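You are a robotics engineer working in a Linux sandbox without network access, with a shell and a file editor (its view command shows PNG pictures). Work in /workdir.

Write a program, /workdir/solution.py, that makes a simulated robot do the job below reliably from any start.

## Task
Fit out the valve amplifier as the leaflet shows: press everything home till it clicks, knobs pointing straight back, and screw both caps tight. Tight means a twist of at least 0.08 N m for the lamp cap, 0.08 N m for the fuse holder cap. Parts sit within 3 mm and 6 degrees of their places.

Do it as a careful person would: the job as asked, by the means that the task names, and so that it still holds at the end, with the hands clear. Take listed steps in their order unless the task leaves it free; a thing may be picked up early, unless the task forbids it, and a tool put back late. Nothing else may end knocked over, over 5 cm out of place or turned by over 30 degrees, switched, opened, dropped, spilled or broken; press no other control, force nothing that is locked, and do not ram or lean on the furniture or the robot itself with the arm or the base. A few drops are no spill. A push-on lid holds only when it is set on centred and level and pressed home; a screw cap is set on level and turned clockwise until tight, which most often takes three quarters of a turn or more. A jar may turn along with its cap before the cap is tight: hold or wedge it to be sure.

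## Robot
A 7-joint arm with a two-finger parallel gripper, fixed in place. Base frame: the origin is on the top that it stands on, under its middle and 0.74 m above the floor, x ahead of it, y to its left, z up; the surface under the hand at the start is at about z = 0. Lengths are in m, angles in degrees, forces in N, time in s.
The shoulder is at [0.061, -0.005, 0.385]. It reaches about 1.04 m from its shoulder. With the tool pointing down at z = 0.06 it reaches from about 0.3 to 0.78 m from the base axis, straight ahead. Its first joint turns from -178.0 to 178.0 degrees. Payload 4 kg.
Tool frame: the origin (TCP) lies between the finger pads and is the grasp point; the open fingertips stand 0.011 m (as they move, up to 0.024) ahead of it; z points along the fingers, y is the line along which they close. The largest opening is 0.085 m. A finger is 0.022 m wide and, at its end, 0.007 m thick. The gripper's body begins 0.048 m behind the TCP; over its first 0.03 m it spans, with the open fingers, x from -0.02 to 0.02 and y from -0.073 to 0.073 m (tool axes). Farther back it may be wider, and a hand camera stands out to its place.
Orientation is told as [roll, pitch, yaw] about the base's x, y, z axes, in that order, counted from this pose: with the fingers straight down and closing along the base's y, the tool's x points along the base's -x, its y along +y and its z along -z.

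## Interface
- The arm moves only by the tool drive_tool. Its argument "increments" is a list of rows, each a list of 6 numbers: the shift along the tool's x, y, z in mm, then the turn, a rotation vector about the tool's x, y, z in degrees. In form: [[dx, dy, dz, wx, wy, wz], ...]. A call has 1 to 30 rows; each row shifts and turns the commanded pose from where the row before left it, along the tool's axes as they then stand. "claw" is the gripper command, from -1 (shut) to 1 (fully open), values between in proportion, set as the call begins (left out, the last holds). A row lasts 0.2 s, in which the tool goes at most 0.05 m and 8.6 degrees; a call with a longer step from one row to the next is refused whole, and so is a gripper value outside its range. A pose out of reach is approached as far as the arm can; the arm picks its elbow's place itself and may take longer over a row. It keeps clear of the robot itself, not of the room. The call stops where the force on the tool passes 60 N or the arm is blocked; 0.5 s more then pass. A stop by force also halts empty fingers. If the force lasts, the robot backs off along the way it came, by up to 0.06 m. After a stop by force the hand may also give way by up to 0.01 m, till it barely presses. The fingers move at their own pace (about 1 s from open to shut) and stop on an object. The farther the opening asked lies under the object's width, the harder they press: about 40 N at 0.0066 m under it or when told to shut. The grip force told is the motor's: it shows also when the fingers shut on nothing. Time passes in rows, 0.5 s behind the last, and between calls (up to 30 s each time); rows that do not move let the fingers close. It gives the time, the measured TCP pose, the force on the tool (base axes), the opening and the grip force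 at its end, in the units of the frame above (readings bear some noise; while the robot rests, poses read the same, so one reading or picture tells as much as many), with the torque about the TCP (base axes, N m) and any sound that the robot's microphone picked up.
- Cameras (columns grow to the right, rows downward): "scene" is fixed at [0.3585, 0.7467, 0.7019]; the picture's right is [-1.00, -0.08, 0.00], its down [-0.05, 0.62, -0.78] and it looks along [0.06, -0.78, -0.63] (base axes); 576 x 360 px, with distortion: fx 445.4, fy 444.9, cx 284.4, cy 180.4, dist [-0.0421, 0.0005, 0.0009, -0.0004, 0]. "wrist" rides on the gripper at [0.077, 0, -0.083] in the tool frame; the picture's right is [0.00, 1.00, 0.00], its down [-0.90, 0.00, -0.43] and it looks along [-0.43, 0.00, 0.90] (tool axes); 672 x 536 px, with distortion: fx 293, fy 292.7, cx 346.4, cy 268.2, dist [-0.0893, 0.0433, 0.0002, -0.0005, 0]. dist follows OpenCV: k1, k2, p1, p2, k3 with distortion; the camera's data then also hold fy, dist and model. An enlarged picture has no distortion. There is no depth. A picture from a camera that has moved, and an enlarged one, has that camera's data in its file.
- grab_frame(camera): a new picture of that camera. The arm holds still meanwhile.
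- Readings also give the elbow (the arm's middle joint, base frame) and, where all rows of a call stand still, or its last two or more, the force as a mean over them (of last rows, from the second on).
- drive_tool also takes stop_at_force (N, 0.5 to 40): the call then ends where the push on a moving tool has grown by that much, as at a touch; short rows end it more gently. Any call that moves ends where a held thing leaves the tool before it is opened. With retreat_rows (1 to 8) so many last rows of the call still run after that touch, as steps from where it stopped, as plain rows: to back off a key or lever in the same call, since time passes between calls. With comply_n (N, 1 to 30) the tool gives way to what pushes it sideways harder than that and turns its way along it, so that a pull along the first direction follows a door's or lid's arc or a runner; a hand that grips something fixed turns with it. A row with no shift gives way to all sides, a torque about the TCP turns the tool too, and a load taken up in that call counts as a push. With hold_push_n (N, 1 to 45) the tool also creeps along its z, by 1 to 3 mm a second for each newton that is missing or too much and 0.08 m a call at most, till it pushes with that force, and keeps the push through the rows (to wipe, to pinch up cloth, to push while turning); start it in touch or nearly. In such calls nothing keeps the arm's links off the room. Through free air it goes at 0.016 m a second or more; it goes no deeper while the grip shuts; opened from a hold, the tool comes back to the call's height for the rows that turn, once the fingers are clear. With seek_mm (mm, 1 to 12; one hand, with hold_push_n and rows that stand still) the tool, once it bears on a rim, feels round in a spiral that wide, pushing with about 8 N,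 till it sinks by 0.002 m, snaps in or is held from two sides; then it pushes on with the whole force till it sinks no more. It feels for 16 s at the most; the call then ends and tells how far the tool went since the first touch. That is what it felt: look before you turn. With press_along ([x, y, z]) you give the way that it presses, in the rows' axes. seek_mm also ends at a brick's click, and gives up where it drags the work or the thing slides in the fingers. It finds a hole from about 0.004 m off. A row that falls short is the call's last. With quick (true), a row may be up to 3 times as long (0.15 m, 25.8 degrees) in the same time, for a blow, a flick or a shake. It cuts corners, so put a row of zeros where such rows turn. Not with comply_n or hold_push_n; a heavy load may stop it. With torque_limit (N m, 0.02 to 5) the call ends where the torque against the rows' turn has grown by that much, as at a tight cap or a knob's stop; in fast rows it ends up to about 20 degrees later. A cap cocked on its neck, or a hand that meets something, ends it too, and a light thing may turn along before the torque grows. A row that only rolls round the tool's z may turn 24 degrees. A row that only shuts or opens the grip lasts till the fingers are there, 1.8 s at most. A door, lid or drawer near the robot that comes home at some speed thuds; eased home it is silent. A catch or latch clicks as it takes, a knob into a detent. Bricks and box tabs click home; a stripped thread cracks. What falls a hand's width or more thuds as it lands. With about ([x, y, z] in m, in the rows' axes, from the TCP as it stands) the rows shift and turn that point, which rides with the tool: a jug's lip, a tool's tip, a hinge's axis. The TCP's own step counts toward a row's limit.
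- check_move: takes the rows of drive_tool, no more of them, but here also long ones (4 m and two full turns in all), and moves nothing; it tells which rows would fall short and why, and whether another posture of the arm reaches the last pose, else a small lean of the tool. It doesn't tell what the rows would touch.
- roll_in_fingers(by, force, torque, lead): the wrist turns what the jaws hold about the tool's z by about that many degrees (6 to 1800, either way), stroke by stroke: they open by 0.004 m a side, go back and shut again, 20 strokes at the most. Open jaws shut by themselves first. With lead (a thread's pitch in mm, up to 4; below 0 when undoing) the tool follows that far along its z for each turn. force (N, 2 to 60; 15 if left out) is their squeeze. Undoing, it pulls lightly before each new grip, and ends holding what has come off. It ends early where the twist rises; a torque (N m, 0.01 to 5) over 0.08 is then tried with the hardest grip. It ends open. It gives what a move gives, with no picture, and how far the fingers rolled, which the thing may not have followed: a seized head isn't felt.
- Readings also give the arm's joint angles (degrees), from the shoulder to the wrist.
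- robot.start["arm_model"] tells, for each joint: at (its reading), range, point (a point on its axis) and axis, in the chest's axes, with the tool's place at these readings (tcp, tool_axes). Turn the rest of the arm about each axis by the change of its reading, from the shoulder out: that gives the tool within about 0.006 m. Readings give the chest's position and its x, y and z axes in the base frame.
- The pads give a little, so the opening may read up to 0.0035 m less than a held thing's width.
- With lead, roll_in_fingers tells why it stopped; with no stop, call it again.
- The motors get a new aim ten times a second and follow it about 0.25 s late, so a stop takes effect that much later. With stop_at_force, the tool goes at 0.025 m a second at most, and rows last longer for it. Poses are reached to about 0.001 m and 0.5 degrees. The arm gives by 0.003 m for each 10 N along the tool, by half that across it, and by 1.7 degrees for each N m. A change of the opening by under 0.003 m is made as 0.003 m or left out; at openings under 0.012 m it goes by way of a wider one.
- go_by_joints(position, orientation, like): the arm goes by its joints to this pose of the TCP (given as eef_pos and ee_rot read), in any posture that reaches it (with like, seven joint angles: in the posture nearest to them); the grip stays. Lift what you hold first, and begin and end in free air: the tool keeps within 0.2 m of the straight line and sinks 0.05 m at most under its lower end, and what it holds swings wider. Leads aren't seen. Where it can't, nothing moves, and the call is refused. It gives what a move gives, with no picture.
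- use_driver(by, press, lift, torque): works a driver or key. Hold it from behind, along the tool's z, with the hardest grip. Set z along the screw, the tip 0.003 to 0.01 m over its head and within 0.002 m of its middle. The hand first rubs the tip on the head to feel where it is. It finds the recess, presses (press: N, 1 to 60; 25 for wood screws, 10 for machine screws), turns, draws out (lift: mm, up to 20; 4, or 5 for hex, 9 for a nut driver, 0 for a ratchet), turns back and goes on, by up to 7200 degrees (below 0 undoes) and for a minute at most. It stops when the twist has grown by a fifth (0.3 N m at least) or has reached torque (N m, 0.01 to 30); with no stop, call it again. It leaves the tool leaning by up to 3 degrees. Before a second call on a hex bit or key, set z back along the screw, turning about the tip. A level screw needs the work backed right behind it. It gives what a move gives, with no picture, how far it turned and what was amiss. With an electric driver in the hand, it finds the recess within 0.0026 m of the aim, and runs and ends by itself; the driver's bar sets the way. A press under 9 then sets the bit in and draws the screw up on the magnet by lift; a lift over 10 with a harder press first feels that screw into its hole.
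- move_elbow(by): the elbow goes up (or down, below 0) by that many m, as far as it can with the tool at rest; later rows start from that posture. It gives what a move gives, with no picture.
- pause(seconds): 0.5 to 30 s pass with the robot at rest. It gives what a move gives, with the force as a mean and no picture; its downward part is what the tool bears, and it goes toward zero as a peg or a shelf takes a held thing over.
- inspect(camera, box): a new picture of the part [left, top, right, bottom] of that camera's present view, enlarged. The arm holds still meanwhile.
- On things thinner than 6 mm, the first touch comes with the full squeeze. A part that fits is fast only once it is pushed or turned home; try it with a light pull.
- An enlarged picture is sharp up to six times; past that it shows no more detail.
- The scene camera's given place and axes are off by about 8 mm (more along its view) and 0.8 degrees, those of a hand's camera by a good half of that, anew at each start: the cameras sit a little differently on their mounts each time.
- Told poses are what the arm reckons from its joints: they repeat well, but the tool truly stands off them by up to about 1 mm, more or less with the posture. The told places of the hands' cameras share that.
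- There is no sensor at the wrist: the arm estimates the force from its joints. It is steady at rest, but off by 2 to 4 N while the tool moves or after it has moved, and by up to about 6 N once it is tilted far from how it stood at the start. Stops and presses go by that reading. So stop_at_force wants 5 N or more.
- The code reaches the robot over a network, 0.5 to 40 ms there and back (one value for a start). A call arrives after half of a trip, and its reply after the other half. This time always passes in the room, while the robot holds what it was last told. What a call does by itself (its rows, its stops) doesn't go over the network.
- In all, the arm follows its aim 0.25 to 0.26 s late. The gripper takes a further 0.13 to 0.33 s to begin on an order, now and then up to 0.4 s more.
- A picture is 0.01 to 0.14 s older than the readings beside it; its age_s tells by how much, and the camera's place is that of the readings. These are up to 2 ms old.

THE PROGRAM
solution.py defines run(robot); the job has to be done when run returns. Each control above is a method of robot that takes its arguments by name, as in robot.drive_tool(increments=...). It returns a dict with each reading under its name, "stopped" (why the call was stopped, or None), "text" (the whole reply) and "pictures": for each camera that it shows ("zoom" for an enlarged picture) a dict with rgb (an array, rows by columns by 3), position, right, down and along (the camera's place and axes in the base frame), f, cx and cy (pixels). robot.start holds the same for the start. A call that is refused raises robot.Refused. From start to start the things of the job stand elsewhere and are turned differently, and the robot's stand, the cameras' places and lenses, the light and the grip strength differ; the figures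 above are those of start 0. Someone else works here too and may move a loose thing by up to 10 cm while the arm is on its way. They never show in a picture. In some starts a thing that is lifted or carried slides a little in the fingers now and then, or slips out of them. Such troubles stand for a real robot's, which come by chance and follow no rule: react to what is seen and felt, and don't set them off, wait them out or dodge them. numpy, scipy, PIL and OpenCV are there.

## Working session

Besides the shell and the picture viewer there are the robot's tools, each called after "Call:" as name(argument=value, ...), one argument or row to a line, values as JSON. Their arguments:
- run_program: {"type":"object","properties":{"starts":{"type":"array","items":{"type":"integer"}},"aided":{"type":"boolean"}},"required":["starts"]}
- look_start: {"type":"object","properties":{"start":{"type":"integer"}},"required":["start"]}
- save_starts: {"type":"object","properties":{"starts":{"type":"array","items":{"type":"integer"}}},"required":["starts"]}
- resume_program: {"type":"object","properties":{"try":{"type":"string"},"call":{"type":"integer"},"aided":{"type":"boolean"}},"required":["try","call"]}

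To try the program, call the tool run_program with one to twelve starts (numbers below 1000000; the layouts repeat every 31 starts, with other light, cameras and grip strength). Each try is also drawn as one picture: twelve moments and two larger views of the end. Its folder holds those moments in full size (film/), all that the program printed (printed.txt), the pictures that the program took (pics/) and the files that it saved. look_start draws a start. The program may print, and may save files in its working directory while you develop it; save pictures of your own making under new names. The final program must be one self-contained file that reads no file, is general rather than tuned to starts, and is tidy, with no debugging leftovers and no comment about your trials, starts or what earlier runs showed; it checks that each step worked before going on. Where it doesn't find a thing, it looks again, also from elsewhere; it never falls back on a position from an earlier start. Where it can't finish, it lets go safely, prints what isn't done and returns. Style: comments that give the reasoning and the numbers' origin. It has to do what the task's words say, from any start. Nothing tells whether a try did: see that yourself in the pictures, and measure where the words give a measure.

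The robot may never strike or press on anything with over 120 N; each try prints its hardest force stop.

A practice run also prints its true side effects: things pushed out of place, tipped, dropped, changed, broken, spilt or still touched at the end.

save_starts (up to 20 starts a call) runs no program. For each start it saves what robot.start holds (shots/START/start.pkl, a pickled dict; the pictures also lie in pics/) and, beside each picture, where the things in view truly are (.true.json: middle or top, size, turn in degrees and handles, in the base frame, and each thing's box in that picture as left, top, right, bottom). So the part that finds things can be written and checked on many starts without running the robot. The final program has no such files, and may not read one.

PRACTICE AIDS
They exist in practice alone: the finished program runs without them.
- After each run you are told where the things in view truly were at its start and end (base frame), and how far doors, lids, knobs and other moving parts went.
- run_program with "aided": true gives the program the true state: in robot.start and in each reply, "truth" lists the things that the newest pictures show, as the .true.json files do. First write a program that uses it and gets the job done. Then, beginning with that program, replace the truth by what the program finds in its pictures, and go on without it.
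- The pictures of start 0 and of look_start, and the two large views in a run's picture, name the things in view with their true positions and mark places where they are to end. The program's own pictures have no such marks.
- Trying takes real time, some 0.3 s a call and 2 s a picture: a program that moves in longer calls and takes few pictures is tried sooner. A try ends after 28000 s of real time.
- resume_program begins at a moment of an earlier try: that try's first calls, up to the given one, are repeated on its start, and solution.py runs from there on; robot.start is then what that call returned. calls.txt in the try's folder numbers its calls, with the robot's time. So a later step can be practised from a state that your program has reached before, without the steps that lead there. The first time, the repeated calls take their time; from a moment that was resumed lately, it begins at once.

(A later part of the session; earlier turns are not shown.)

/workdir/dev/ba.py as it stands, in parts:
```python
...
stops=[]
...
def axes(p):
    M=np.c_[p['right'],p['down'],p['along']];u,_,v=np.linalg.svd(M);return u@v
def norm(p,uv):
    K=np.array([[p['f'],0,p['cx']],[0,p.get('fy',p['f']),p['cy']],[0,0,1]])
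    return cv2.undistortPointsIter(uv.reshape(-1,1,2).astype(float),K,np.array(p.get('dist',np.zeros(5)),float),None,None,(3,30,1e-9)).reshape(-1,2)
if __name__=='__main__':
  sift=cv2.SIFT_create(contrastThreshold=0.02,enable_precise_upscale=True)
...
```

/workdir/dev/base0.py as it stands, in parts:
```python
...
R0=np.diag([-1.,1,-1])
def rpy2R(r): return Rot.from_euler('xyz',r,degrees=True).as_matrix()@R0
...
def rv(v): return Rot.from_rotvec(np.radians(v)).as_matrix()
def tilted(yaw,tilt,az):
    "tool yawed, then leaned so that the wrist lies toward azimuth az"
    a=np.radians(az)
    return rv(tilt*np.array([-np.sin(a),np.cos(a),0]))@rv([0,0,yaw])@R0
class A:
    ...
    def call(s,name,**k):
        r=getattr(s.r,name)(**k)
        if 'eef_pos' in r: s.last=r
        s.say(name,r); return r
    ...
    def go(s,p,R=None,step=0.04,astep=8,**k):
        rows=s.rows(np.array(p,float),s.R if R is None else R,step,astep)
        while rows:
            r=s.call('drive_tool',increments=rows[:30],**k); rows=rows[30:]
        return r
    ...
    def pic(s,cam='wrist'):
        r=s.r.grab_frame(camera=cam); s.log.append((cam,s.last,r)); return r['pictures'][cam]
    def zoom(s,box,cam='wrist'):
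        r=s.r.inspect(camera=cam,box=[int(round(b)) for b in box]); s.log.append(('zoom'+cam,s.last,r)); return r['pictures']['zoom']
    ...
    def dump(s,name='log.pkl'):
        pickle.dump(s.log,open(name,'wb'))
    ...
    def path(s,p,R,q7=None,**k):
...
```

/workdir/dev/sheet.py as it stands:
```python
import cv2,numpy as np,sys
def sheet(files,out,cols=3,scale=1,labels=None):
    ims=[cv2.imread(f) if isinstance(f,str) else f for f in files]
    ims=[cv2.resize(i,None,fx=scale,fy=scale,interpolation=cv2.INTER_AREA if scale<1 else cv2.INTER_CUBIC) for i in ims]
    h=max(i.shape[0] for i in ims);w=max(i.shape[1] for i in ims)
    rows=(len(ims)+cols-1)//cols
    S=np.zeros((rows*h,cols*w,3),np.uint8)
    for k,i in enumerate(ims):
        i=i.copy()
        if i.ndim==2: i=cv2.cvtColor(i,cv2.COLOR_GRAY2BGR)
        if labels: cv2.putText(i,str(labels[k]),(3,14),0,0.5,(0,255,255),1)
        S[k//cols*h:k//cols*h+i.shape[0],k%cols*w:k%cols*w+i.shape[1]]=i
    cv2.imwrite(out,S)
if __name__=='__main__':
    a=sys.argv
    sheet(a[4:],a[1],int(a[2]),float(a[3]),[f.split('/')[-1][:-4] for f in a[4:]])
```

```bash
cd /workdir/dev; cat > ba2.py <<'E'
from ba import *
import itertools
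for s in stops:
    for p in s['pics']: p['cx']-=0.5;p['cy']-=0.5
    s['p']=s['pics'][0]['position'];s['R']=axes(s['pics'][0])
sift=cv2.SIFT_create(contrastThreshold=0.015,enable_precise_upscale=True)
for s in stops:
    xs=[];ds=[];sz=[]
    for z in s['pics'][1:]:
        k,d=sift.detectAndCompute(cv2.cvtColor(z['rgb'],cv2.COLOR_RGB2GRAY),None)
        g=np.array([x.size<9 for x in k]);xs.append(norm(z,np.array([x.pt for x in k]))[g]);ds.append(d[g])
    s['x']=np.vstack(xs);s['d']=np.vstack(ds)
    s['ray']=np.c_[s['x'],np.ones(len(s['x']))]@s['R'].T
    t=(0.05-s['p'][2])/s['ray'][:,2];s['P']=s['p']+s['ray']*t[:,None]
M=[]
for i,j in itertools.combinations(range(len(stops)),2):
    a,b=stops[i],stops[j]
    D=np.linalg.norm(a['P'][:,None]-b['P'][None],axis=2)
    E=np.sqrt(np.maximum(0,(a['d']**2).sum(1)[:,None]+(b['d']**2).sum(1)[None]-2*a['d']@b['d'].T));E[D>0.03]=1e4
    o=np.argsort(E,1)[:,:2];r=np.arange(len(E))
    g=(E[r,o[:,0]]<0.65*E[r,o[:,1]])&(E[r,o[:,0]]<220)
    for k in r[g]: M.append((i,j,*a['x'][k],*b['x'][o[k,0]]))
M=np.array(M);I=M[:,0].astype(int);J=M[:,1].astype(int);print(len(M))
n=len(stops);P0=np.array([s['p'] for s in stops]);RR=np.array([s['R'] for s in stops])
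def cams(x):
    P=P0+RR@x[:3]*1e-3+x[7:].reshape(n,6)[:,:3]*1e-3
    R=Rot.from_rotvec(x[7:].reshape(n,6)[:,3:],degrees=True).as_matrix()@RR@rv(x[3:6])
    return P,R
def tri(x):
    P,R=cams(x)
    a=np.einsum('nij,nj->ni',R[I],np.c_[M[:,2:4]/(1+x[6]),np.ones(len(M))]);b=np.einsum('nij,nj->ni',R[J],np.c_[M[:,4:6]/(1+x[6]),np.ones(len(M))])
    c=np.cross(a,b);cn=np.linalg.norm(c,axis=1);d=P[J]-P[I]
    t=(np.cross(d,b)*c).sum(1)/cn**2
    return (d*c).sum(1)/cn*1000,P[I]+a*t[:,None],cn
def res(x,sg,w):
    e,X,cn=tri(x)
    f=lambda r:np.sign(r)*np.sqrt(np.log1p(r*r))
    return np.r_[f(e/sg),f((X[:,2]-0.05)*1000*cn/sg)*w*0,x[:3]/5,x[3:6]/0.5,x[6]/0.01,(x[7:].reshape(n,6)/np.array([.5,.5,.5,.05,.05,.05])).ravel()]
x=np.zeros(7+6*n)
for sg in (3,1,0.3,0.15):
    x=least_squares(res,x,args=(sg,0),x_scale='jac',max_nfev=30).x;e,X,cn=tri(x);print(sg,x[:7].round(3),np.median(abs(e)),(abs(e)<0.3).mean())
print(x[7:].reshape(n,6).round(2))
g=(abs(e)<0.2)&(cn>0.3)&(abs(X[:,2]-0.05)<0.006)&(abs(X[:,0]-0.28)<0.1)&(abs(X[:,1]-0.21)<0.19)
print(g.sum(),np.percentile(X[g,2],[10,25,50,75,90]))
pickle.dump(cams(x)+(x[:7],),open('ba.pkl','wb'))
import json
for i in range(0,31,3):
    d=pickle.load(open(f'../shots/{i}/start.pkl','rb'));p=d['pictures']['wrist'];R=rpy2R(d['ee_rot'])
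    print(i,(R.T@(p['position']-d['eef_pos'])*1000).round(1),(R.T@p['along']).round(3),p['f'],p['cx'],p['cy'],p['rgb'].shape,p['dist'][:2],d['pictures']['scene']['f'])
E
time python3 ba2.py
```

```text
3837
3 [3.041e+00 6.850e-01 4.530e-01 2.640e-01 1.740e-01 1.870e-01 2.000e-03] 0.0734962416973452 0.8451915559030493
1 [3.353e+00 4.580e-01 1.550e-01 2.260e-01 1.190e-01 1.410e-01 3.000e-03] 0.0431245623288542 0.8595256710972113
0.3 [3.479e+00 4.500e-01 6.990e-01 2.390e-01 1.000e-01 1.230e-01 1.000e-03] 0.03538375002381984 0.8610893927547563
0.15 [ 3.516e+00  4.530e-01  1.172e+00  2.490e-01  9.500e-02  1.240e-01
 -1.000e-03] 0.033914025113072545 0.8605681522022414
[[ 0.06 -0.08  0.1  -0.01  0.01 -0.01]
 [ 0.02  0.17  0.01  0.    0.    0.03]
 [ 0.12  0.16  0.    0.   -0.02  0.02]
 [-0.04 -0.24 -0.06  0.   -0.02  0.02]
 [ 0.03  0.13 -0.16 -0.03  0.01  0.01]
 [-0.13  0.06  0.26 -0.02  0.02  0.01]
 [-0.04 -0.06  0.08  0.04 -0.    0.02]
 [-0.02 -0.17 -0.1   0.02  0.01 -0.01]
 [-0.09  0.13  0.14 -0.03 -0.02 -0.01]
 [-0.02  0.28 -0.05 -0.03  0.01  0.02]
 [-0.06 -0.03  0.26 -0.    0.01  0.02]
 [-0.21  0.09 -0.17  0.01  0.02 -0.06]
 [-0.12 -0.09  0.01 -0.01 -0.   -0.01]
 [ 0.08 -0.11  0.06 -0.   -0.   -0.  ]
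 [ 0.03  0.01 -0.41  0.02 -0.    0.02]
 [-0.02  0.21 -0.28  0.   -0.   -0.02]
 [-0.03 -0.06  0.18 -0.   -0.01  0.  ]
 [ 0.14 -0.46 -0.37 -0.01  0.   -0.01]
 [ 0.17  0.07  0.16 -0.01  0.01 -0.03]
 [ 0.11 -0.01  0.34 -0.01 -0.    0.  ]]
2378 [0.05156428 0.05165886 0.05171999 0.0517759  0.05185667]
0 [ 77.8   0.6 -82.8] [-0.431  0.001  0.902] 293.0 346.4 268.2 (536, 672, 3) [-0.0893  0.0433] 445.4
3 [ 76.   -0.2 -82.5] [-0.431 -0.001  0.902] 293.0 346.4 268.2 (536, 672, 3) [-0.0893  0.0433] 440.8
6 [ 76.5   0.  -82.2] [-0.43  -0.002  0.903] 293.0 346.4 268.2 (536, 672, 3) [-0.0893  0.0433] 462.2
9 [ 75.4   0.1 -82.8] [-0.43  -0.001  0.903] 293.0 346.4 268.2 (536, 672, 3) [-0.0893  0.0433] 462.2
12 [ 77.8   0.5 -82.7] [-0.43   0.     0.903] 293.0 346.4 268.2 (536, 672, 3) [-0.0893  0.0433] 390.3
15 [ 76.4   1.  -81.4] [-0.43   0.001  0.903] 293.0 346.4 268.2 (536, 672, 3) [-0.0893  0.0433] 462.2
18 [ 76.3  -1.2 -82.7] [-0.43   0.001  0.903] 293.0 346.4 268.2 (536, 672, 3) [-0.0893  0.0433] 437.0
21 [ 75.9   0.2 -83. ] [-0.431  0.001  0.902] 293.0 346.4 268.2 (536, 672, 3) [-0.0893  0.0433] 462.2
24 [ 77.7  -0.9 -82.8] [-0.429  0.     0.903] 293.0 346.4 268.2 (536, 672, 3) [-0.0893  0.0433] 454.2
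27 [ 75.4  -0.3 -82.8] [-0.431 -0.     0.903] 293.0 346.4 268.2 (536, 672, 3) [-0.0893  0.0433] 379.0
30 [ 76.   -0.3 -82.5] [-0.43   0.001  0.903] 293.0 346.4 268.2 (536, 672, 3) [-0.0893  0.0433] 462.2
real	0m15.644s
user	0m27.869s
sys	0m0.534s
```

```bash
cd /workdir/dev; cat > views29.py <<'E'
from ba import *
P,R,x=pickle.load(open('ba.pkl','rb'))
class Cam:
    def __init__(s,p,pos,R):
        s.p=pos;s.R=R;s.f=np.array([p['f'],p.get('fy',p['f'])]);s.c=np.array([p['cx'],p['cy']])-0.5;s.k=p.get('dist');s.im=p['rgb'][...,::-1].copy()
    def px(s,X):
        d=(X-s.p)@s.R;x=d[...,:2]/d[...,2:]
        if s.k is not None:
            r2=(x*x).sum(-1,keepdims=True);x=x*(1+s.k[0]*r2+s.k[1]*r2*r2)
        return x*s.f+s.c
    def ray(s,u,v):
        return s.R@np.r_[(np.array([u,v])-s.c)/s.f,1]
    def plane(s,o,ex,ey,xr,yr,res):
        xs=np.arange(xr[0],xr[1],res);ys=np.arange(yr[1],yr[0],-res)
        X=np.array(o)+xs[None,:,None]*np.array(ex)+ys[:,None,None]*np.array(ey)
        m=s.px(X).astype(np.float32);return cv2.remap(s.im,m[...,0],m[...,1],cv2.INTER_CUBIC)
V=[[Cam(p,P[i],R[i]) for p in s['pics']] for i,s in enumerate(stops)]
def grid(im,xr,yr,res,step=0.01):
    im=im.copy()
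    for x in np.arange(np.ceil(xr[0]/step)*step,xr[1],step):
        u=int(round((x-xr[0])/res));im[::4,u]=(255,0,0);cv2.putText(im,'%d'%round(x*1000),(u+1,10),0,0.33,(0,0,255),1)
    for y in np.arange(np.ceil(yr[0]/step)*step,yr[1],step):
        v=min(im.shape[0]-1,int(round((yr[1]-y)/res)));im[v,::4]=(255,0,0);cv2.putText(im,'%d'%round(y*1000),(0,v-1),0,0.33,(0,0,255),1)
    return im
def mosaic(cs,o,ex,ey,xr,yr,res):
    out=None
    for c in cs:
        im=c.plane(o,ex,ey,xr,yr,res)
        if out is None: out=im
        else:
            m=cv2.erode((im.max(2)>0).astype(np.uint8),np.ones((7,7)))>0;out[m]=im[m]
    return out
if __name__=='__main__':
    o=[0.28,0.21,0.0517];ex=[0,-1,0];ey=[1,0,0];xr=(-0.2,0.2);yr=(-0.11,0.11);res=0.00021
    im=mosaic([V[3][0],V[9][1],V[9][2],V[8][1],V[8][2],V[2][1],V[2][2],V[0][1],V[0][2]],o,ex,ey,xr,yr,res)
    cv2.imwrite('../view/a.png',grid(im,xr,yr,res))
E
python3 views29.py
```

```text
(no output)
```

View /workdir/view/a.png

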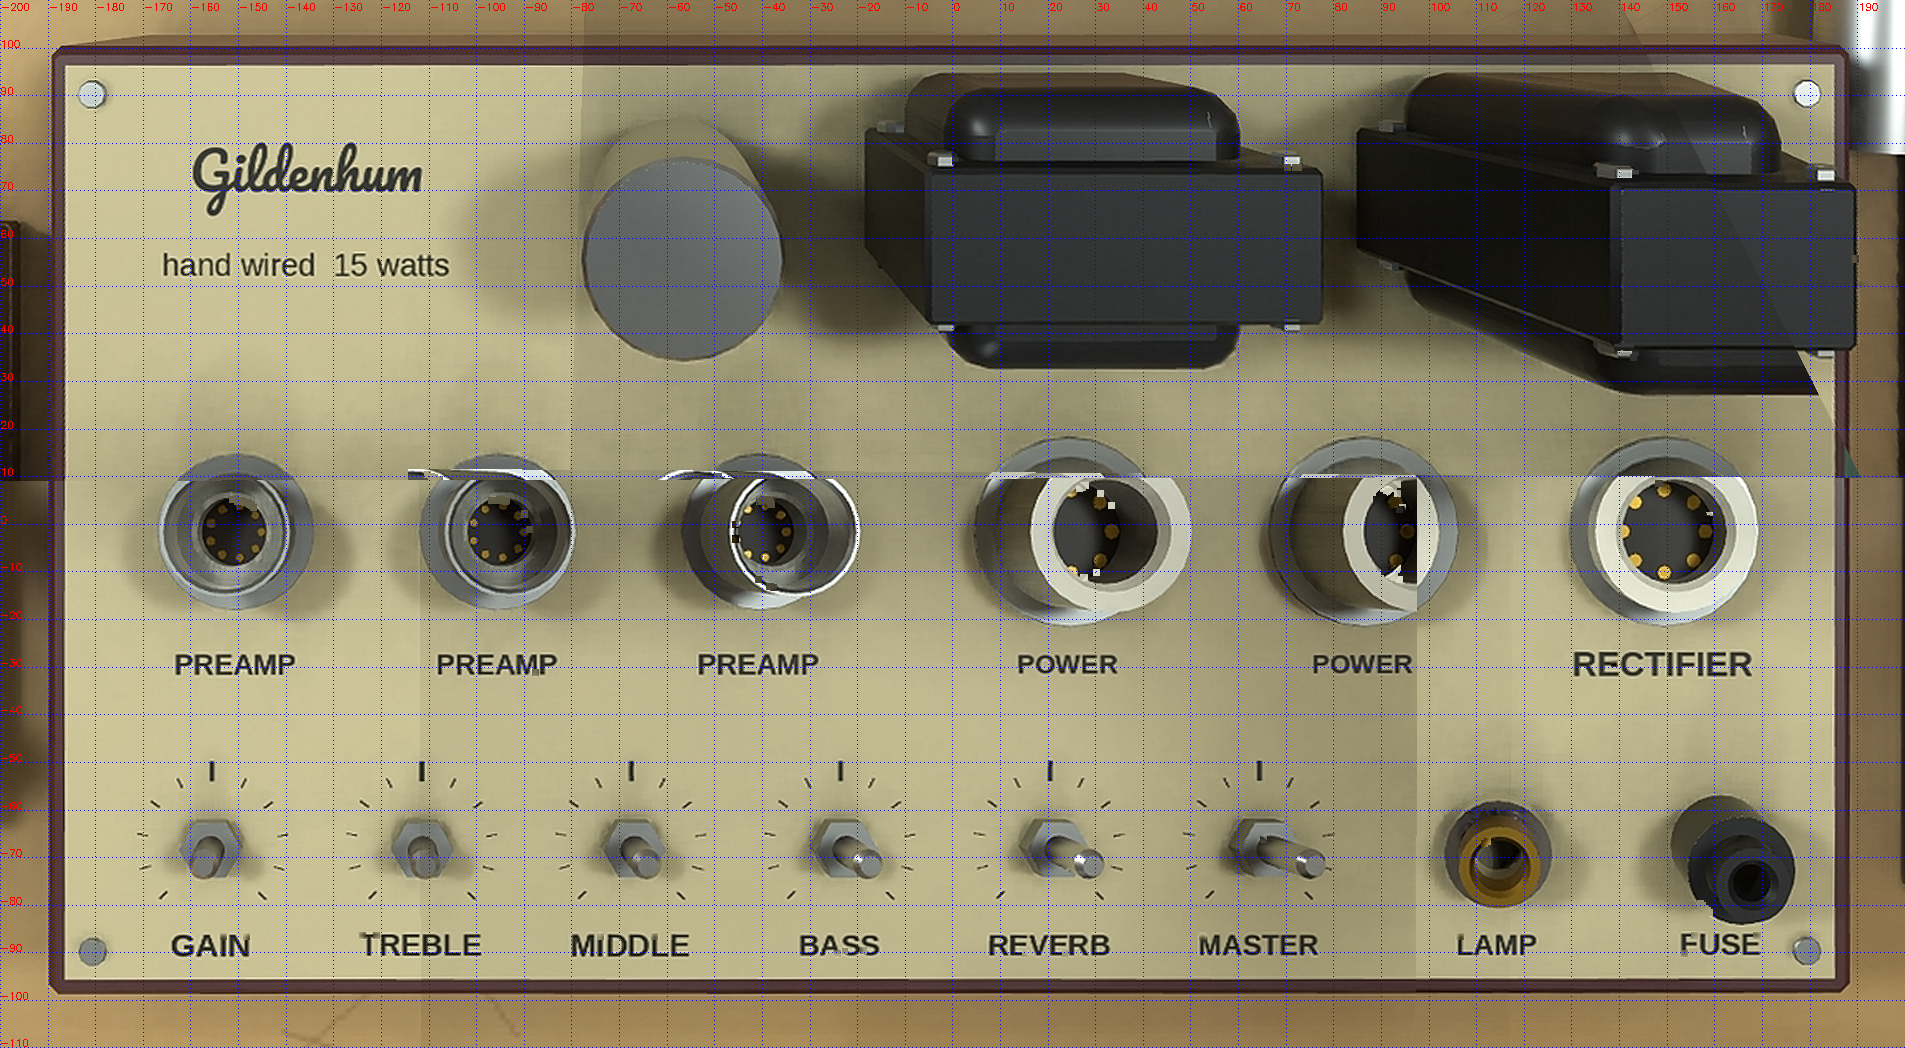

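```bash
cd /workdir
cat dev/base0.py > solution.py; cat >> solution.py <<'E'
def run(robot):
    a=A(robot); a.say=lambda *k:None
    c=[t for t in robot.start['truth'] if 'chassis' in t['name']][0]
    yaw=c['yaw'] if c['yaw']<0 else c['yaw']-180
    B=rv([0,0,yaw]); C=np.array([*c['centre'][:2],0])
    def cam_at(P,q7,tilt):
        az=a.az(P); R=rv([0,0,az-180+q7])@rv([0,tilt,0])@R0
        r=a.path(P-R@np.array([0.077,0,-0.083]),R,q7=q7)
        if abs(r['joint angles'][2])>25: a.call('move_elbow',by=0.2)
        a.call('pause',seconds=0.5); a.pic()
    a.path([*a.p[:2],0.45],a.R)
    cam_at(np.array([0.36,0.1,0.62]),150,10)
    a.path([*(C+B@[0,-0.03,0])[:2],0.36],tilted(a.az(C)-60,12,a.az(C)),q7=120)
    for P,q7,tilt in [([-0.05,-0.04,0.33],140,20),([0.05,0.06,0.36],0,-8),([-0.02,0,0.36],-90,0),
                    ([-0.27,-0.09,0.32],140,10),([-0.38,-0.08,0.32],140,10),([-0.33,0.08,0.33],0,-5),
                    ([0.,0.06,0.4],0,-5),
                    ([0.33,0.14,0.35],0,-10),([0.42,0.02,0.33],20,-22),([0.33,-0.05,0.33],140,25)]:
        P=C+B@P; cam_at(P,q7,tilt)
        if P[2]<0.355 and abs((P-C)@B[:,0])>0.2: a.zoom([60,20,360,260]); a.zoom([330,20,630,260])
    L=[]
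    for k,last,r in a.log:
        for p in r['pictures'].values(): p['png']=cv2.imencode('.png',p.pop('rgb'))[1]
        L.append((k,{x:last[x] for x in ('eef_pos','ee_rot','joint angles')},r))
    pickle.dump(L,open('log.pkl','wb'))
E
df -h /workdir
```

```text
Filesystem      Size  Used Avail Use% Mounted on
/dev/vda        252G  1.6G   80G   2% /
```

Call:
run_program(
  starts=[26,5,17],
  aided=true,
)

```text
start 26: the program ran to its end; ended at 60 s after 54 calls; force stops 0; side effects: none; picture: runs/006_start26/film.png
truly, at the start (base frame, m): amplifier chassis middle [0.28, 0.21, 0.057], turned -90.0 degrees; preamp valve middle [0.168, 0.618, 0.01], turned 172.0 degrees; valve shield middle [0.348, -0.05, 0.039], turned -90.0 degrees; preamp valve middle [0.238, 0.522, 0.041], turned -90.0 degrees; valve shield middle [0.368, -0.107, 0.022], turned 86.0 degrees; preamp valve middle [0.196, 0.429, 0.01], turned -160.0 degrees; valve shield middle [0.341, -0.174, 0.022], turned -125.0 degrees; power valve middle [0.306, 0.632, 0.016], turned 31.0 degrees; power valve middle [0.3, 0.522, 0.05], turned -90.0 degrees; rectifier valve middle [0.35, 0.45, 0.015], turned -169.0 degrees; amplifier knob middle [0.298, -0.047, 0.017], turned -70.0 degrees; amplifier knob middle [0.298, -0.109, 0.017], turned -125.0 degrees; amplifier knob middle [0.298, -0.171, 0.017], turned -40.0 degrees; amplifier knob middle [0.255, -0.059, 0.017], turned -100.0 degrees; amplifier knob middle [0.255, -0.121, 0.017], turned -60.0 degrees; amplifier knob middle [0.255, -0.183, 0.017], turned -145.0 degrees
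truly, at the end (base frame, m): amplifier chassis middle [0.28, 0.21, 0.057], turned -90.0 degrees; mains fuse middle [0.208, -0.145, 0.024], turned -90.0 degrees; preamp valve middle [0.168, 0.618, 0.01], turned 172.0 degrees; valve shield middle [0.348, -0.05, 0.039], turned -90.0 degrees; preamp valve middle [0.238, 0.522, 0.041], turned -90.0 degrees; valve shield middle [0.368, -0.107, 0.022], turned 86.0 degrees; preamp valve middle [0.196, 0.429, 0.01], turned -160.0 degrees; valve shield middle [0.341, -0.174, 0.022], turned -125.0 degrees; power valve middle [0.306, 0.632, 0.016], turned 31.0 degrees; power valve middle [0.3, 0.522, 0.05], turned -90.0 degrees; rectifier valve middle [0.35, 0.45, 0.015], turned -169.0 degrees; amplifier knob middle [0.298, -0.047, 0.017], turned -70.0 degrees; amplifier knob middle [0.298, -0.109, 0.017], turned -125.0 degrees; amplifier knob middle [0.298, -0.171, 0.017], turned -40.0 degrees; amplifier knob middle [0.255, -0.059, 0.017], turned -100.0 degrees; amplifier knob middle [0.255, -0.121, 0.017], turned -60.0 degrees

start 5: the program ran to its end; ended at 58 s after 54 calls; force stops 0; side effects: none; picture: runs/006_start5/film.png
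truly, at the start (base frame, m): amplifier chassis middle [0.284, 0.126, 0.057], turned 89.0 degrees; preamp valve middle [0.247, 0.527, 0.011], turned 167.0 degrees; valve shield middle [0.36, -0.162, 0.022], turned 101.0 degrees; preamp valve middle [0.238, 0.422, 0.041], turned -90.0 degrees; valve shield middle [0.343, -0.21, 0.039], turned -92.0 degrees; preamp valve middle [0.238, 0.362, 0.041], turned -90.0 degrees; valve shield middle [0.341, -0.275, 0.039], turned -92.0 degrees; power valve middle [0.3, 0.482, 0.05], turned -90.0 degrees; power valve middle [0.3, 0.422, 0.05], turned -90.0 degrees; rectifier valve middle [0.3, 0.362, 0.055], turned -90.0 degrees; amplifier knob middle [0.296, -0.141, 0.017], turned -72.0 degrees; amplifier knob middle [0.293, -0.202, 0.017], turned -127.0 degrees; amplifier knob middle [0.291, -0.264, 0.017], turned -42.0 degrees; amplifier knob middle [0.252, -0.151, 0.017], turned -102.0 degrees; amplifier knob middle [0.25, -0.213, 0.017], turned -62.0 degrees; amplifier knob middle [0.248, -0.275, 0.017], turned -147.0 degrees
truly, at the end (base frame, m): amplifier chassis middle [0.284, 0.126, 0.057], turned 89.0 degrees; mains fuse middle [0.202, -0.235, 0.024], turned -92.0 degrees; preamp valve middle [0.247, 0.527, 0.011], turned 167.0 degrees; valve shield middle [0.36, -0.162, 0.022], turned 101.0 degrees; preamp valve middle [0.238, 0.422, 0.041], turned -90.0 degrees; valve shield middle [0.343, -0.21, 0.039], turned -92.0 degrees; valve shield middle [0.341, -0.275, 0.039], turned -92.0 degrees; power valve middle [0.3, 0.482, 0.05], turned -90.0 degrees; power valve middle [0.3, 0.422, 0.05], turned -90.0 degrees; rectifier valve middle [0.3, 0.362, 0.055], turned -90.0 degrees; amplifier knob middle [0.296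, -0.141, 0.017], turned -72.0 degrees; amplifier knob middle [0.293, -0.202, 0.017], turned -127.0 degrees; amplifier knob middle [0.291, -0.264, 0.017], turned -42.0 degrees; amplifier knob middle [0.252, -0.151, 0.017], turned -102.0 degrees; amplifier knob middle [0.25, -0.213, 0.017], turned -62.0 degrees; amplifier knob middle [0.248, -0.275, 0.017], turned -147.0 degrees

start 17: the program ran to its end; ended at 66 s after 53 calls; force stops 0; side effects: none; picture: runs/006_start17/film.png
truly, at the start (base frame, m): amplifier chassis middle [0.343, -0.056, 0.057], turned -134.0 degrees; preamp valve middle [0.58, 0.234, 0.041], turned -137.0 degrees; valve shield middle [0.25, -0.33, 0.014], turned -50.0 degrees; preamp valve middle [0.479, 0.204, 0.011], turned 108.0 degrees; valve shield middle [0.185, -0.352, 0.021], turned -101.0 degrees; preamp valve middle [0.531, 0.256, 0.011], turned 69.0 degrees; valve shield middle [0.107, -0.396, 0.022], turned 58.0 degrees; power valve middle [0.622, 0.189, 0.05], turned -137.0 degrees; power valve middle [0.578, 0.148, 0.05], turned -137.0 degrees; rectifier valve middle [0.535, 0.107, 0.055], turned -137.0 degrees; amplifier knob middle [0.177, -0.244, 0.017], turned -115.0 degrees; amplifier knob middle [0.134, -0.288, 0.017], turned -170.0 degrees; amplifier knob middle [0.09, -0.332, 0.017], turned -85.0 degrees; amplifier knob middle [0.139, -0.222, 0.017], turned -145.0 degrees; amplifier knob middle [0.095, -0.266, 0.017], turned -105.0 degrees; amplifier knob middle [0.051, -0.31, 0.017], turned 170.0 degrees
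truly, at the end (base frame, m): amplifier chassis middle [0.343, -0.056, 0.057], turned -134.0 degrees; mains fuse middle [0.045, -0.25, 0.024], turned -135.0 degrees; preamp valve middle [0.58, 0.234, 0.041], turned -137.0 degrees; valve shield middle [0.25, -0.33, 0.014], turned -50.0 degrees; preamp valve middle [0.479, 0.204, 0.011], turned 108.0 degrees; valve shield middle [0.185, -0.352, 0.021], turned -101.0 degrees; preamp valve middle [0.531, 0.256, 0.011], turned 69.0 degrees; valve shield middle [0.107, -0.396, 0.022], turned 58.0 degrees; power valve middle [0.622, 0.189, 0.05], turned -137.0 degrees; power valve middle [0.578, 0.148, 0.05], turned -137.0 degrees; rectifier valve middle [0.535, 0.107, 0.055], turned -137.0 degrees; amplifier knob middle [0.177, -0.244, 0.017], turned -115.0 degrees; amplifier knob middle [0.134, -0.288, 0.017], turned -170.0 degrees; amplifier knob middle [0.09, -0.332, 0.017], turned -85.0 degrees; amplifier knob middle [0.139, -0.222, 0.017], turned -145.0 degrees; amplifier knob middle [0.095, -0.266, 0.017], turned -105.0 degrees
```

```bash
cd /workdir; ls runs; python3 dev/sheet.py view/a.png 6 0.45 $(ls runs/*start26/pics/*wrist.png | tail -11) $(ls runs/*start17/pics/*wrist.png)
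```

```text
003_start28
004_start28
005_start29
006_start17
006_start26
006_start5
```

View /workdir/view/a.png

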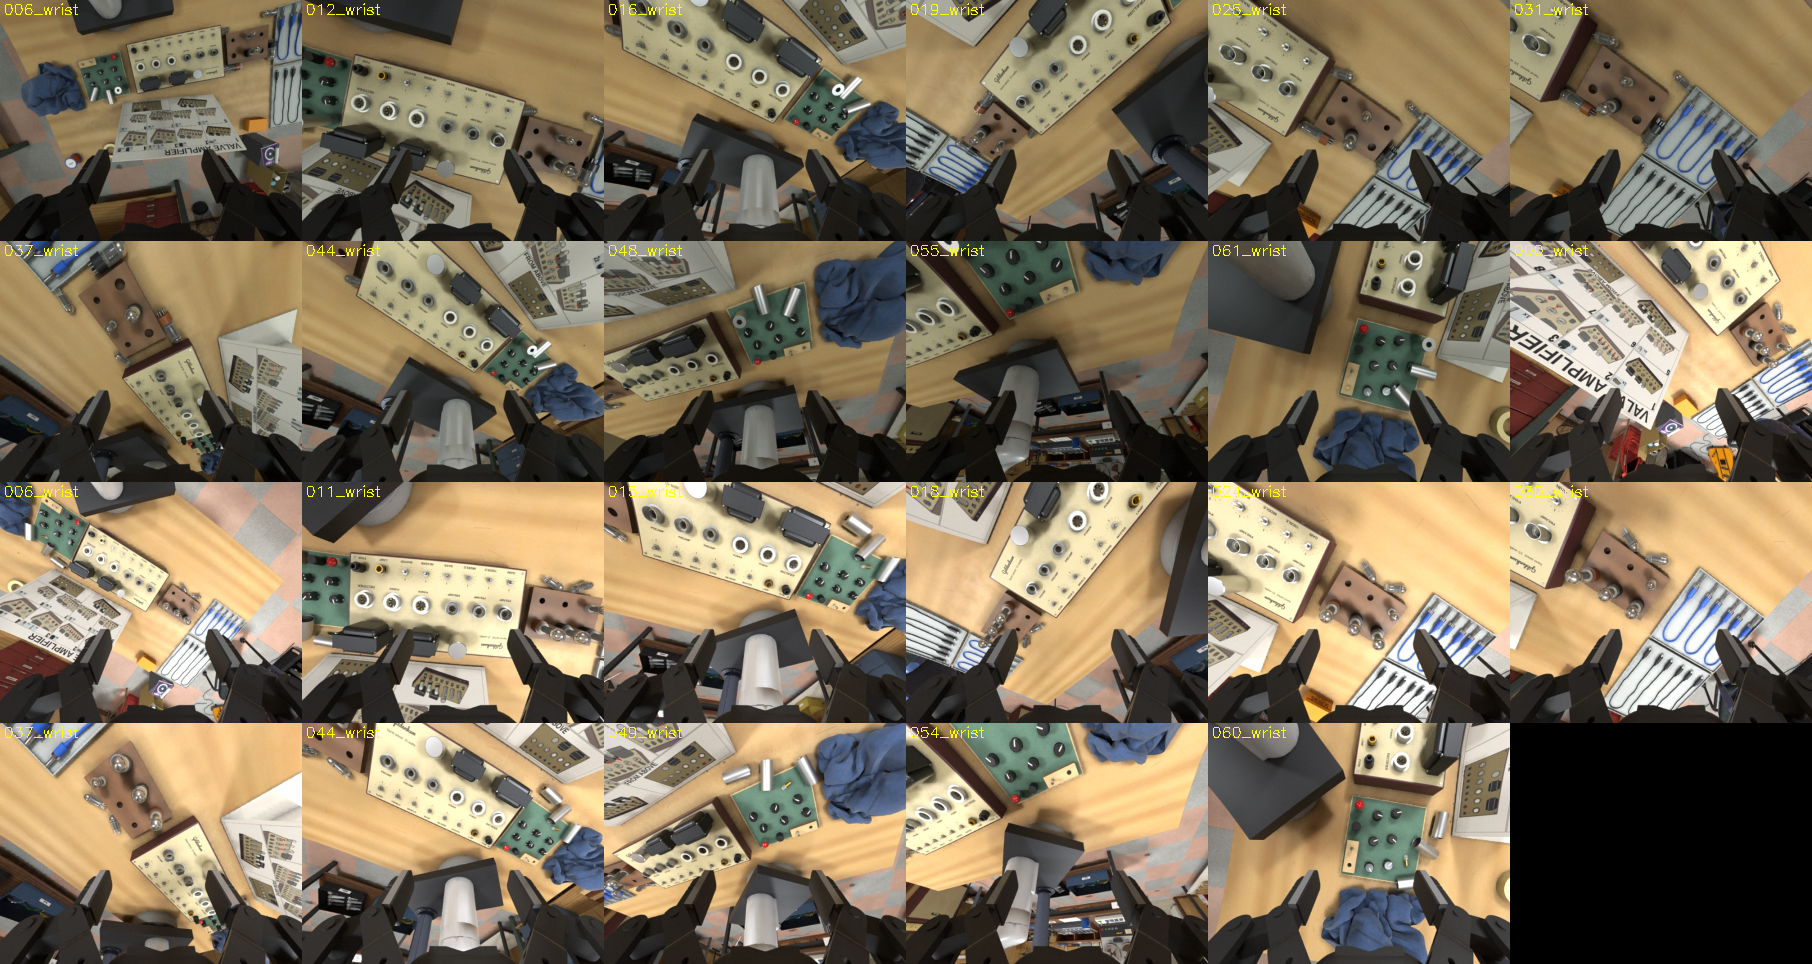

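```bash
cd /workdir/dev; cat > t.py <<'E'
from base0 import *
from scipy.optimize import least_squares
log=pickle.load(open('../runs/005_start29/log.pkl','rb'))
D=[]
for k,l,r in log[:60:3]:
    p=r['pictures']['wrist'];R=rpy2R(l['ee_rot']);D.append((l['joint angles'],p['position']-R@[0.077,0,-0.083],R))
import glob
for f in glob.glob('../runs/006*/log.pkl'):
  for k,l,r in pickle.load(open(f,'rb')):
    if k=='wrist':
        p=r['pictures']['wrist'];R=rpy2R(l['ee_rot']);D.append((l['joint angles'],p['position']-R@[0.077,0,-0.083],R))
Z=lambda a:rv([0,0,a]);Y=lambda a:rv([0,a,0])
def fk(q,x):
    A=Z(q[0])@Y(q[1]);B=A@Z(-q[2]);C=B@Y(q[3]);R=C@Z(-q[4])@Y(q[5])@Z(180-q[6])
    return x[:3]+A@[0,x[3],0]+B@[0,x[4],x[5]]+C@[0,0,x[6]]+R[:,2]*x[7],R
x=least_squares(lambda x:np.concatenate([fk(q,x)[0]-p for q,p,R in D]),[.06,0,.385,-.012,-.013,.42,.314,.31])
print(x.x.round(4),np.abs(x.fun).max(),x.fun.std(),max(np.linalg.norm(Rot.from_matrix(fk(q,x.x)[1].T@R).as_rotvec(degrees=True)) for q,p,R in D))
import json
for i in range(31):
  T=json.load(open(f'../shots/{i}/pics/000_wrist.true.json'))['things']+json.load(open(f'../shots/{i}/pics/000_scene.true.json'))['things']
  c=[t for t in T if 'chassis' in t['name']][0]
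  for t in T:
    if 'leaflet' in t['name']: print(i,(Z(-c['yaw'])@(np.array(t['centre'])-c['centre'])).round(3),t['yaw']-c['yaw'],end=' | ');break
E
python3 t.py; cd ..; cat dev/base0.py > solution.py; cat >> solution.py <<'E'
def run(robot):
    a=A(robot)
    a.say=lambda tag,r:print(tag[:6],r['time'],r['eef_pos'],r['ee_rot'],r['joint angles'],r['stopped'])
    a.call('go_by_joints',position=[0.3,0.3,0.25],orientation=[0,0,-90],like=[50,25,0,115,0,40,40])
    a.call('pause',seconds=0.5)
    a.call('go_by_joints',position=[0.3,0.3,0.25],orientation=[0,0,-90],like=[80,30,40,115,-30,40,40])
    a.call('go_by_joints',position=[0.3,-0.1,0.25],orientation=[0,20,0],like=[-20,20,0,130,0,40,-160])
    a.call('go_by_joints',position=[0.3,0.3,0.25],orientation=[0,0,-90],like=[50,25,0,115,0,40,40])
    a.call('pause',seconds=0.5);a.call('pause',seconds=2)
    for i in range(3): a.call('drive_tool',increments=[[0]*6])
    for i in range(5): a.call('drive_tool',increments=[[0.3,0,0,0,0,0]])
    for i in range(5): a.call('drive_tool',increments=[[0,-0.3,0,0,0,0]])
    for i in range(4): a.call('drive_tool',increments=[[0,0,0,0,0.3,0]])
    for P in ([0.28,0.3,0.15],[0.28,0.33,0.17]):
        for i in range(4): a.go(P,tilted(-90,0,0))
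        a.call('pause',seconds=1)
    for i in range(3): a.go([0.28,0.33,0.16-0.01*i],tilted(-90,0,0),step=0.002)
    print(a.last['text'])
E
```

```text
[ 0.0598  0.0006  0.3844 -0.0118  0.013   0.4213  0.3142  0.3098] 0.0014399141279977656 0.000567391269137793 0.15521578689510573
19 [-0.019  0.269  0.076] 2.0 | 
```

Call:
run_program(
  starts=[29],
  aided=true,
)

```text
start 29: the program ran to its end; ended at 60 s after 37 calls; force stops 0; side effects: none; picture: runs/007_start29/film.png
truly, at the start (base frame, m): amplifier chassis middle [0.28, 0.21, 0.057], turned -90.0 degrees; preamp valve middle [0.238, 0.582, 0.041], turned -90.0 degrees; valve shield middle [0.51, -0.083, 0.014], turned -8.0 degrees; preamp valve middle [0.238, 0.522, 0.041], turned -90.0 degrees; preamp valve middle [0.238, 0.462, 0.041], turned -90.0 degrees; valve shield middle [0.348, -0.18, 0.039], turned -90.0 degrees; power valve middle [0.3, 0.582, 0.05], turned -90.0 degrees; power valve middle [0.3, 0.522, 0.05], turned -90.0 degrees; rectifier valve middle [0.3, 0.462, 0.055], turned -90.0 degrees; amplifier knob middle [0.298, -0.047, 0.017], turned -70.0 degrees; amplifier knob middle [0.298, -0.109, 0.017], turned -125.0 degrees; amplifier knob middle [0.298, -0.171, 0.017], turned -40.0 degrees; amplifier knob middle [0.255, -0.059, 0.017], turned -100.0 degrees; amplifier knob middle [0.255, -0.121, 0.017], turned -60.0 degrees; amplifier knob middle [0.255, -0.183, 0.017], turned -145.0 degrees; lamp cap middle [0.21, -0.045, 0.023], turned -90.0 degrees
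truly, at the end (base frame, m): amplifier chassis middle [0.28, 0.21, 0.057], turned -90.0 degrees; preamp valve middle [0.238, 0.582, 0.041], turned -90.0 degrees; preamp valve middle [0.238, 0.522, 0.041], turned -90.0 degrees; valve shield middle [0.384, -0.002, 0.014], turned 88.0 degrees; preamp valve middle [0.238, 0.462, 0.041], turned -90.0 degrees; valve shield middle [0.348, -0.18, 0.039], turned -90.0 degrees; power valve middle [0.3, 0.582, 0.05], turned -90.0 degrees; power valve middle [0.3, 0.522, 0.05], turned -90.0 degrees; rectifier valve middle [0.3, 0.462, 0.055], turned -90.0 degrees; amplifier knob middle [0.298, -0.047, 0.017], turned -70.0 degrees; amplifier knob middle [0.298, -0.109, 0.017], turned -125.0 degrees; amplifier knob middle [0.298, -0.171, 0.017], turned -40.0 degrees; amplifier knob middle [0.255, -0.059, 0.017], turned -100.0 degrees; amplifier knob middle [0.255, -0.121, 0.017], turned -60.0 degrees; amplifier knob middle [0.255, -0.183, 0.017], turned -145.0 degrees; lamp cap middle [0.21, -0.045, 0.023], turned -90.0 degrees
, -1.9, 111.5, 0.8, 46.7, 37.8] None
drive_ 41.8 [0.2996, 0.3015, 0.2501] [-0.1, 0.0, -90.1] [49.8, 21.9, -1.9, 111.4, 0.8, 46.7, 37.8] None
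drive_ 42.5 [0.2987, 0.3013, 0.2503] [-0.1, 0.0, -90.1] [49.9, 21.8, -1.9, 111.6, 0.8, 46.6, 37.8] None
drive_ 43.3 [0.2987, 0.3013, 0.2504] [-0.1, 0.0, -90.1] [49.9, 21.8, -1.9, 111.6, 0.8, 46.6, 37.8] None
drive_ 44.0 [0.2987, 0.3012, 0.2503] [-0.1, 0.0, -90.1] [49.9, 21.8, -1.9, 111.6, 0.8, 46.6, 37.8] None
drive_ 44.7 [0.298, 0.3017, 0.2499] [0.1, 0.7, -90.1] [49.7, 21.5, -2.1, 112.2, 0.6, 45.7, 38.0] None
drive_ 45.4 [0.2981, 0.3018, 0.2501] [0.1, 0.7, -90.1] [49.7, 21.5, -2.1, 112.2, 0.6, 45.7, 38.0] None
drive_ 46.1 [0.298, 0.3017, 0.25] [-0.1, 1.2, -90.1] [49.1, 21.4, -2.3, 112.4, 0.0, 45.4, 38.7] None
drive_ 47.2 [0.2805, 0.2993, 0.1499] [0.0, 0.0, -90.0] [52.1, 32.8, -1.8, 119.9, 2.1, 27.3, 34.6] None
drive_ 48.0 [0.2799, 0.3, 0.1498] [0.0, 0.0, -90.1] [52.2, 32.8, -1.8, 119.8, 2.0, 27.4, 34.4] None
drive_ 48.7 [0.28, 0.2999, 0.1498] [0.0, 0.0, -90.1] [52.2, 32.8, -1.8, 119.8, 2.0, 27.4, 34.5] None
drive_ 49.4 [0.2804, 0.2999, 0.151] [0.0, 0.0, -89.6] [52.1, 32.7, -1.9, 119.8, 2.2, 27.6, 34.8] None
pause 50.9 [0.2803, 0.3, 0.1509] [0.0, 0.0, -89.6] [52.1, 32.7, -1.9, 119.8, 2.2, 27.6, 34.8] None
drive_ 51.6 [0.2795, 0.3309, 0.1705] [0.0, 0.0, -90.1] [54.9, 32.0, -1.8, 114.3, 1.8, 33.6, 31.9] None
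drive_ 52.3 [0.28, 0.3297, 0.1688] [0.0, 0.0, -90.1] [54.7, 32.2, -1.9, 114.5, 1.8, 33.3, 32.1] None
drive_ 53.0 [0.2802, 0.3298, 0.1701] [0.0, 0.1, -90.1] [54.6, 32.1, -1.9, 114.5, 1.8, 33.5, 32.2] None
drive_ 53.8 [0.2801, 0.3298, 0.1701] [0.0, 0.0, -90.1] [54.7, 32.1, -1.9, 114.5, 1.8, 33.5, 32.2] None
pause 55.2 [0.2801, 0.3298, 0.1701] [0.0, 0.0, -90.1] [54.7, 32.1, -1.9, 114.5, 1.8, 33.5, 32.2] None
drive_ 57.0 [0.2806, 0.3302, 0.1599] [0.0, 0.0, -89.6] [54.6, 33.4, -2.0, 114.7, 2.0, 31.9, 32.4] None
drive_ 58.5 [0.28, 0.3303, 0.1493] [-0.1, -0.1, -90.1] [54.8, 34.8, -1.8, 115.1, 2.0, 30.3, 31.8] None
drive_ 60.0 [0.2799, 0.3296, 0.1402] [-0.1, -0.1, -90.1] [54.8, 35.9, -1.8, 115.5, 2.1, 28.7, 31.8] None
time: 60.0
eef_pos: [0.2799, 0.3296, 0.1402]
ee_rot: [-0.1, -0.1, -90.1]
ft_force: [0.1, 0.3, 0.1]
ft_torque: [-0.01, 0.08, 0.16]
width: 0.0853
gripper_force: 0.1
joint angles: [54.8, 35.9, -1.8, 115.5, 2.1, 28.7, 31.8]
elbow: [0.207, 0.1988, 0.7261]
joints allow a turn about the tool's z of: [270.0, -200.0]
chest position: [-0.0001, 0.0, 0.3849]
chest axes: [[1.0, 0.0, 0.0], [0.0, 1.0, 0.0], [0.0, 0.0, 1.0]]
```

```bash
cd /workdir; head -24 runs/007*/printed.txt
```

```text
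go_by_ 4.7 [0.3004, 0.3, 0.2495] [-0.2, 0.0, -90.0] [50.7, 21.9, -0.4, 111.5, 0.1, 46.7, 38.9] None
pause 5.7 [0.3004, 0.3001, 0.2497] [-0.1, 0.0, -89.9] [50.7, 21.9, -0.4, 111.5, 0.1, 46.7, 38.9] None
go_by_ 7.9 [0.3001, 0.3002, 0.2495] [0.0, 0.0, -89.9] [74.6, 23.4, 31.4, 112.5, -16.1, 48.3, 55.6] None
go_by_ 19.6 [0.2998, -0.1003, 0.25] [-0.2, 20.1, 0.2] [-8.8, 21.2, 9.5, 117.7, 3.4, 60.5, -163.7] None
go_by_ 30.4 [0.2998, 0.2995, 0.2495] [-0.1, 0.0, -90.0] [49.6, 21.8, -1.8, 111.7, 0.8, 46.5, 38.1] None
pause 31.4 [0.2998, 0.2995, 0.2495] [-0.1, 0.0, -90.1] [49.6, 21.8, -1.8, 111.7, 0.8, 46.5, 38.1] None
pause 34.0 [0.2998, 0.2995, 0.2495] [-0.1, 0.0, -90.1] [49.6, 21.8, -1.8, 111.7, 0.8, 46.5, 38.1] None
drive_ 34.7 [0.2998, 0.2995, 0.2495] [-0.1, 0.0, -90.1] [49.6, 21.8, -1.8, 111.7, 0.8, 46.5, 38.1] None
drive_ 35.4 [0.2998, 0.2995, 0.2495] [-0.1, 0.0, -90.1] [49.6, 21.8, -1.8, 111.7, 0.8, 46.5, 38.1] None
drive_ 36.1 [0.2998, 0.2995, 0.2495] [-0.1, 0.0, -90.1] [49.6, 21.8, -1.8, 111.7, 0.8, 46.5, 38.1] None
drive_ 36.8 [0.2998, 0.2995, 0.2495] [-0.1, 0.0, -90.1] [49.6, 21.8, -1.8, 111.7, 0.8, 46.5, 38.1] None
drive_ 37.5 [0.2996, 0.3005, 0.2494] [-0.1, 0.0, -90.0] [49.8, 21.9, -1.8, 111.6, 0.8, 46.5, 37.9] None
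drive_ 38.2 [0.2996, 0.3004, 0.2493] [-0.1, 0.0, -90.1] [49.8, 21.9, -1.8, 111.6, 0.8, 46.5, 37.9] None
drive_ 39.0 [0.3003, 0.3009, 0.2495] [-0.1, 0.0, -90.1] [49.7, 22.0, -1.8, 111.5, 0.8, 46.6, 38.0] None
drive_ 39.7 [0.2998, 0.3018, 0.2503] [-0.1, 0.0, -90.1] [49.8, 21.9, -1.9, 111.3, 0.8, 46.8, 37.8] None
drive_ 40.4 [0.3, 0.3019, 0.2503] [-0.1, 0.0, -90.1] [49.8, 21.9, -1.9, 111.3, 0.8, 46.8, 37.9] None
drive_ 41.1 [0.2993, 0.3015, 0.2502] [-0.1, 0.1, -90.0] [49.9, 21.9, -1.9, 111.5, 0.8, 46.7, 37.8] None
drive_ 41.8 [0.2996, 0.3015, 0.2501] [-0.1, 0.0, -90.1] [49.8, 21.9, -1.9, 111.4, 0.8, 46.7, 37.8] None
drive_ 42.5 [0.2987, 0.3013, 0.2503] [-0.1, 0.0, -90.1] [49.9, 21.8, -1.9, 111.6, 0.8, 46.6, 37.8] None
drive_ 43.3 [0.2987, 0.3013, 0.2504] [-0.1, 0.0, -90.1] [49.9, 21.8, -1.9, 111.6, 0.8, 46.6, 37.8] None
drive_ 44.0 [0.2987, 0.3012, 0.2503] [-0.1, 0.0, -90.1] [49.9, 21.8, -1.9, 111.6, 0.8, 46.6, 37.8] None
drive_ 44.7 [0.298, 0.3017, 0.2499] [0.1, 0.7, -90.1] [49.7, 21.5, -2.1, 112.2, 0.6, 45.7, 38.0] None
drive_ 45.4 [0.2981, 0.3018, 0.2501] [0.1, 0.7, -90.1] [49.7, 21.5, -2.1, 112.2, 0.6, 45.7, 38.0] None
drive_ 46.1 [0.298, 0.3017, 0.25] [-0.1, 1.2, -90.1] [49.1, 21.4, -2.3, 112.4, 0.0, 45.4, 38.7] None
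```

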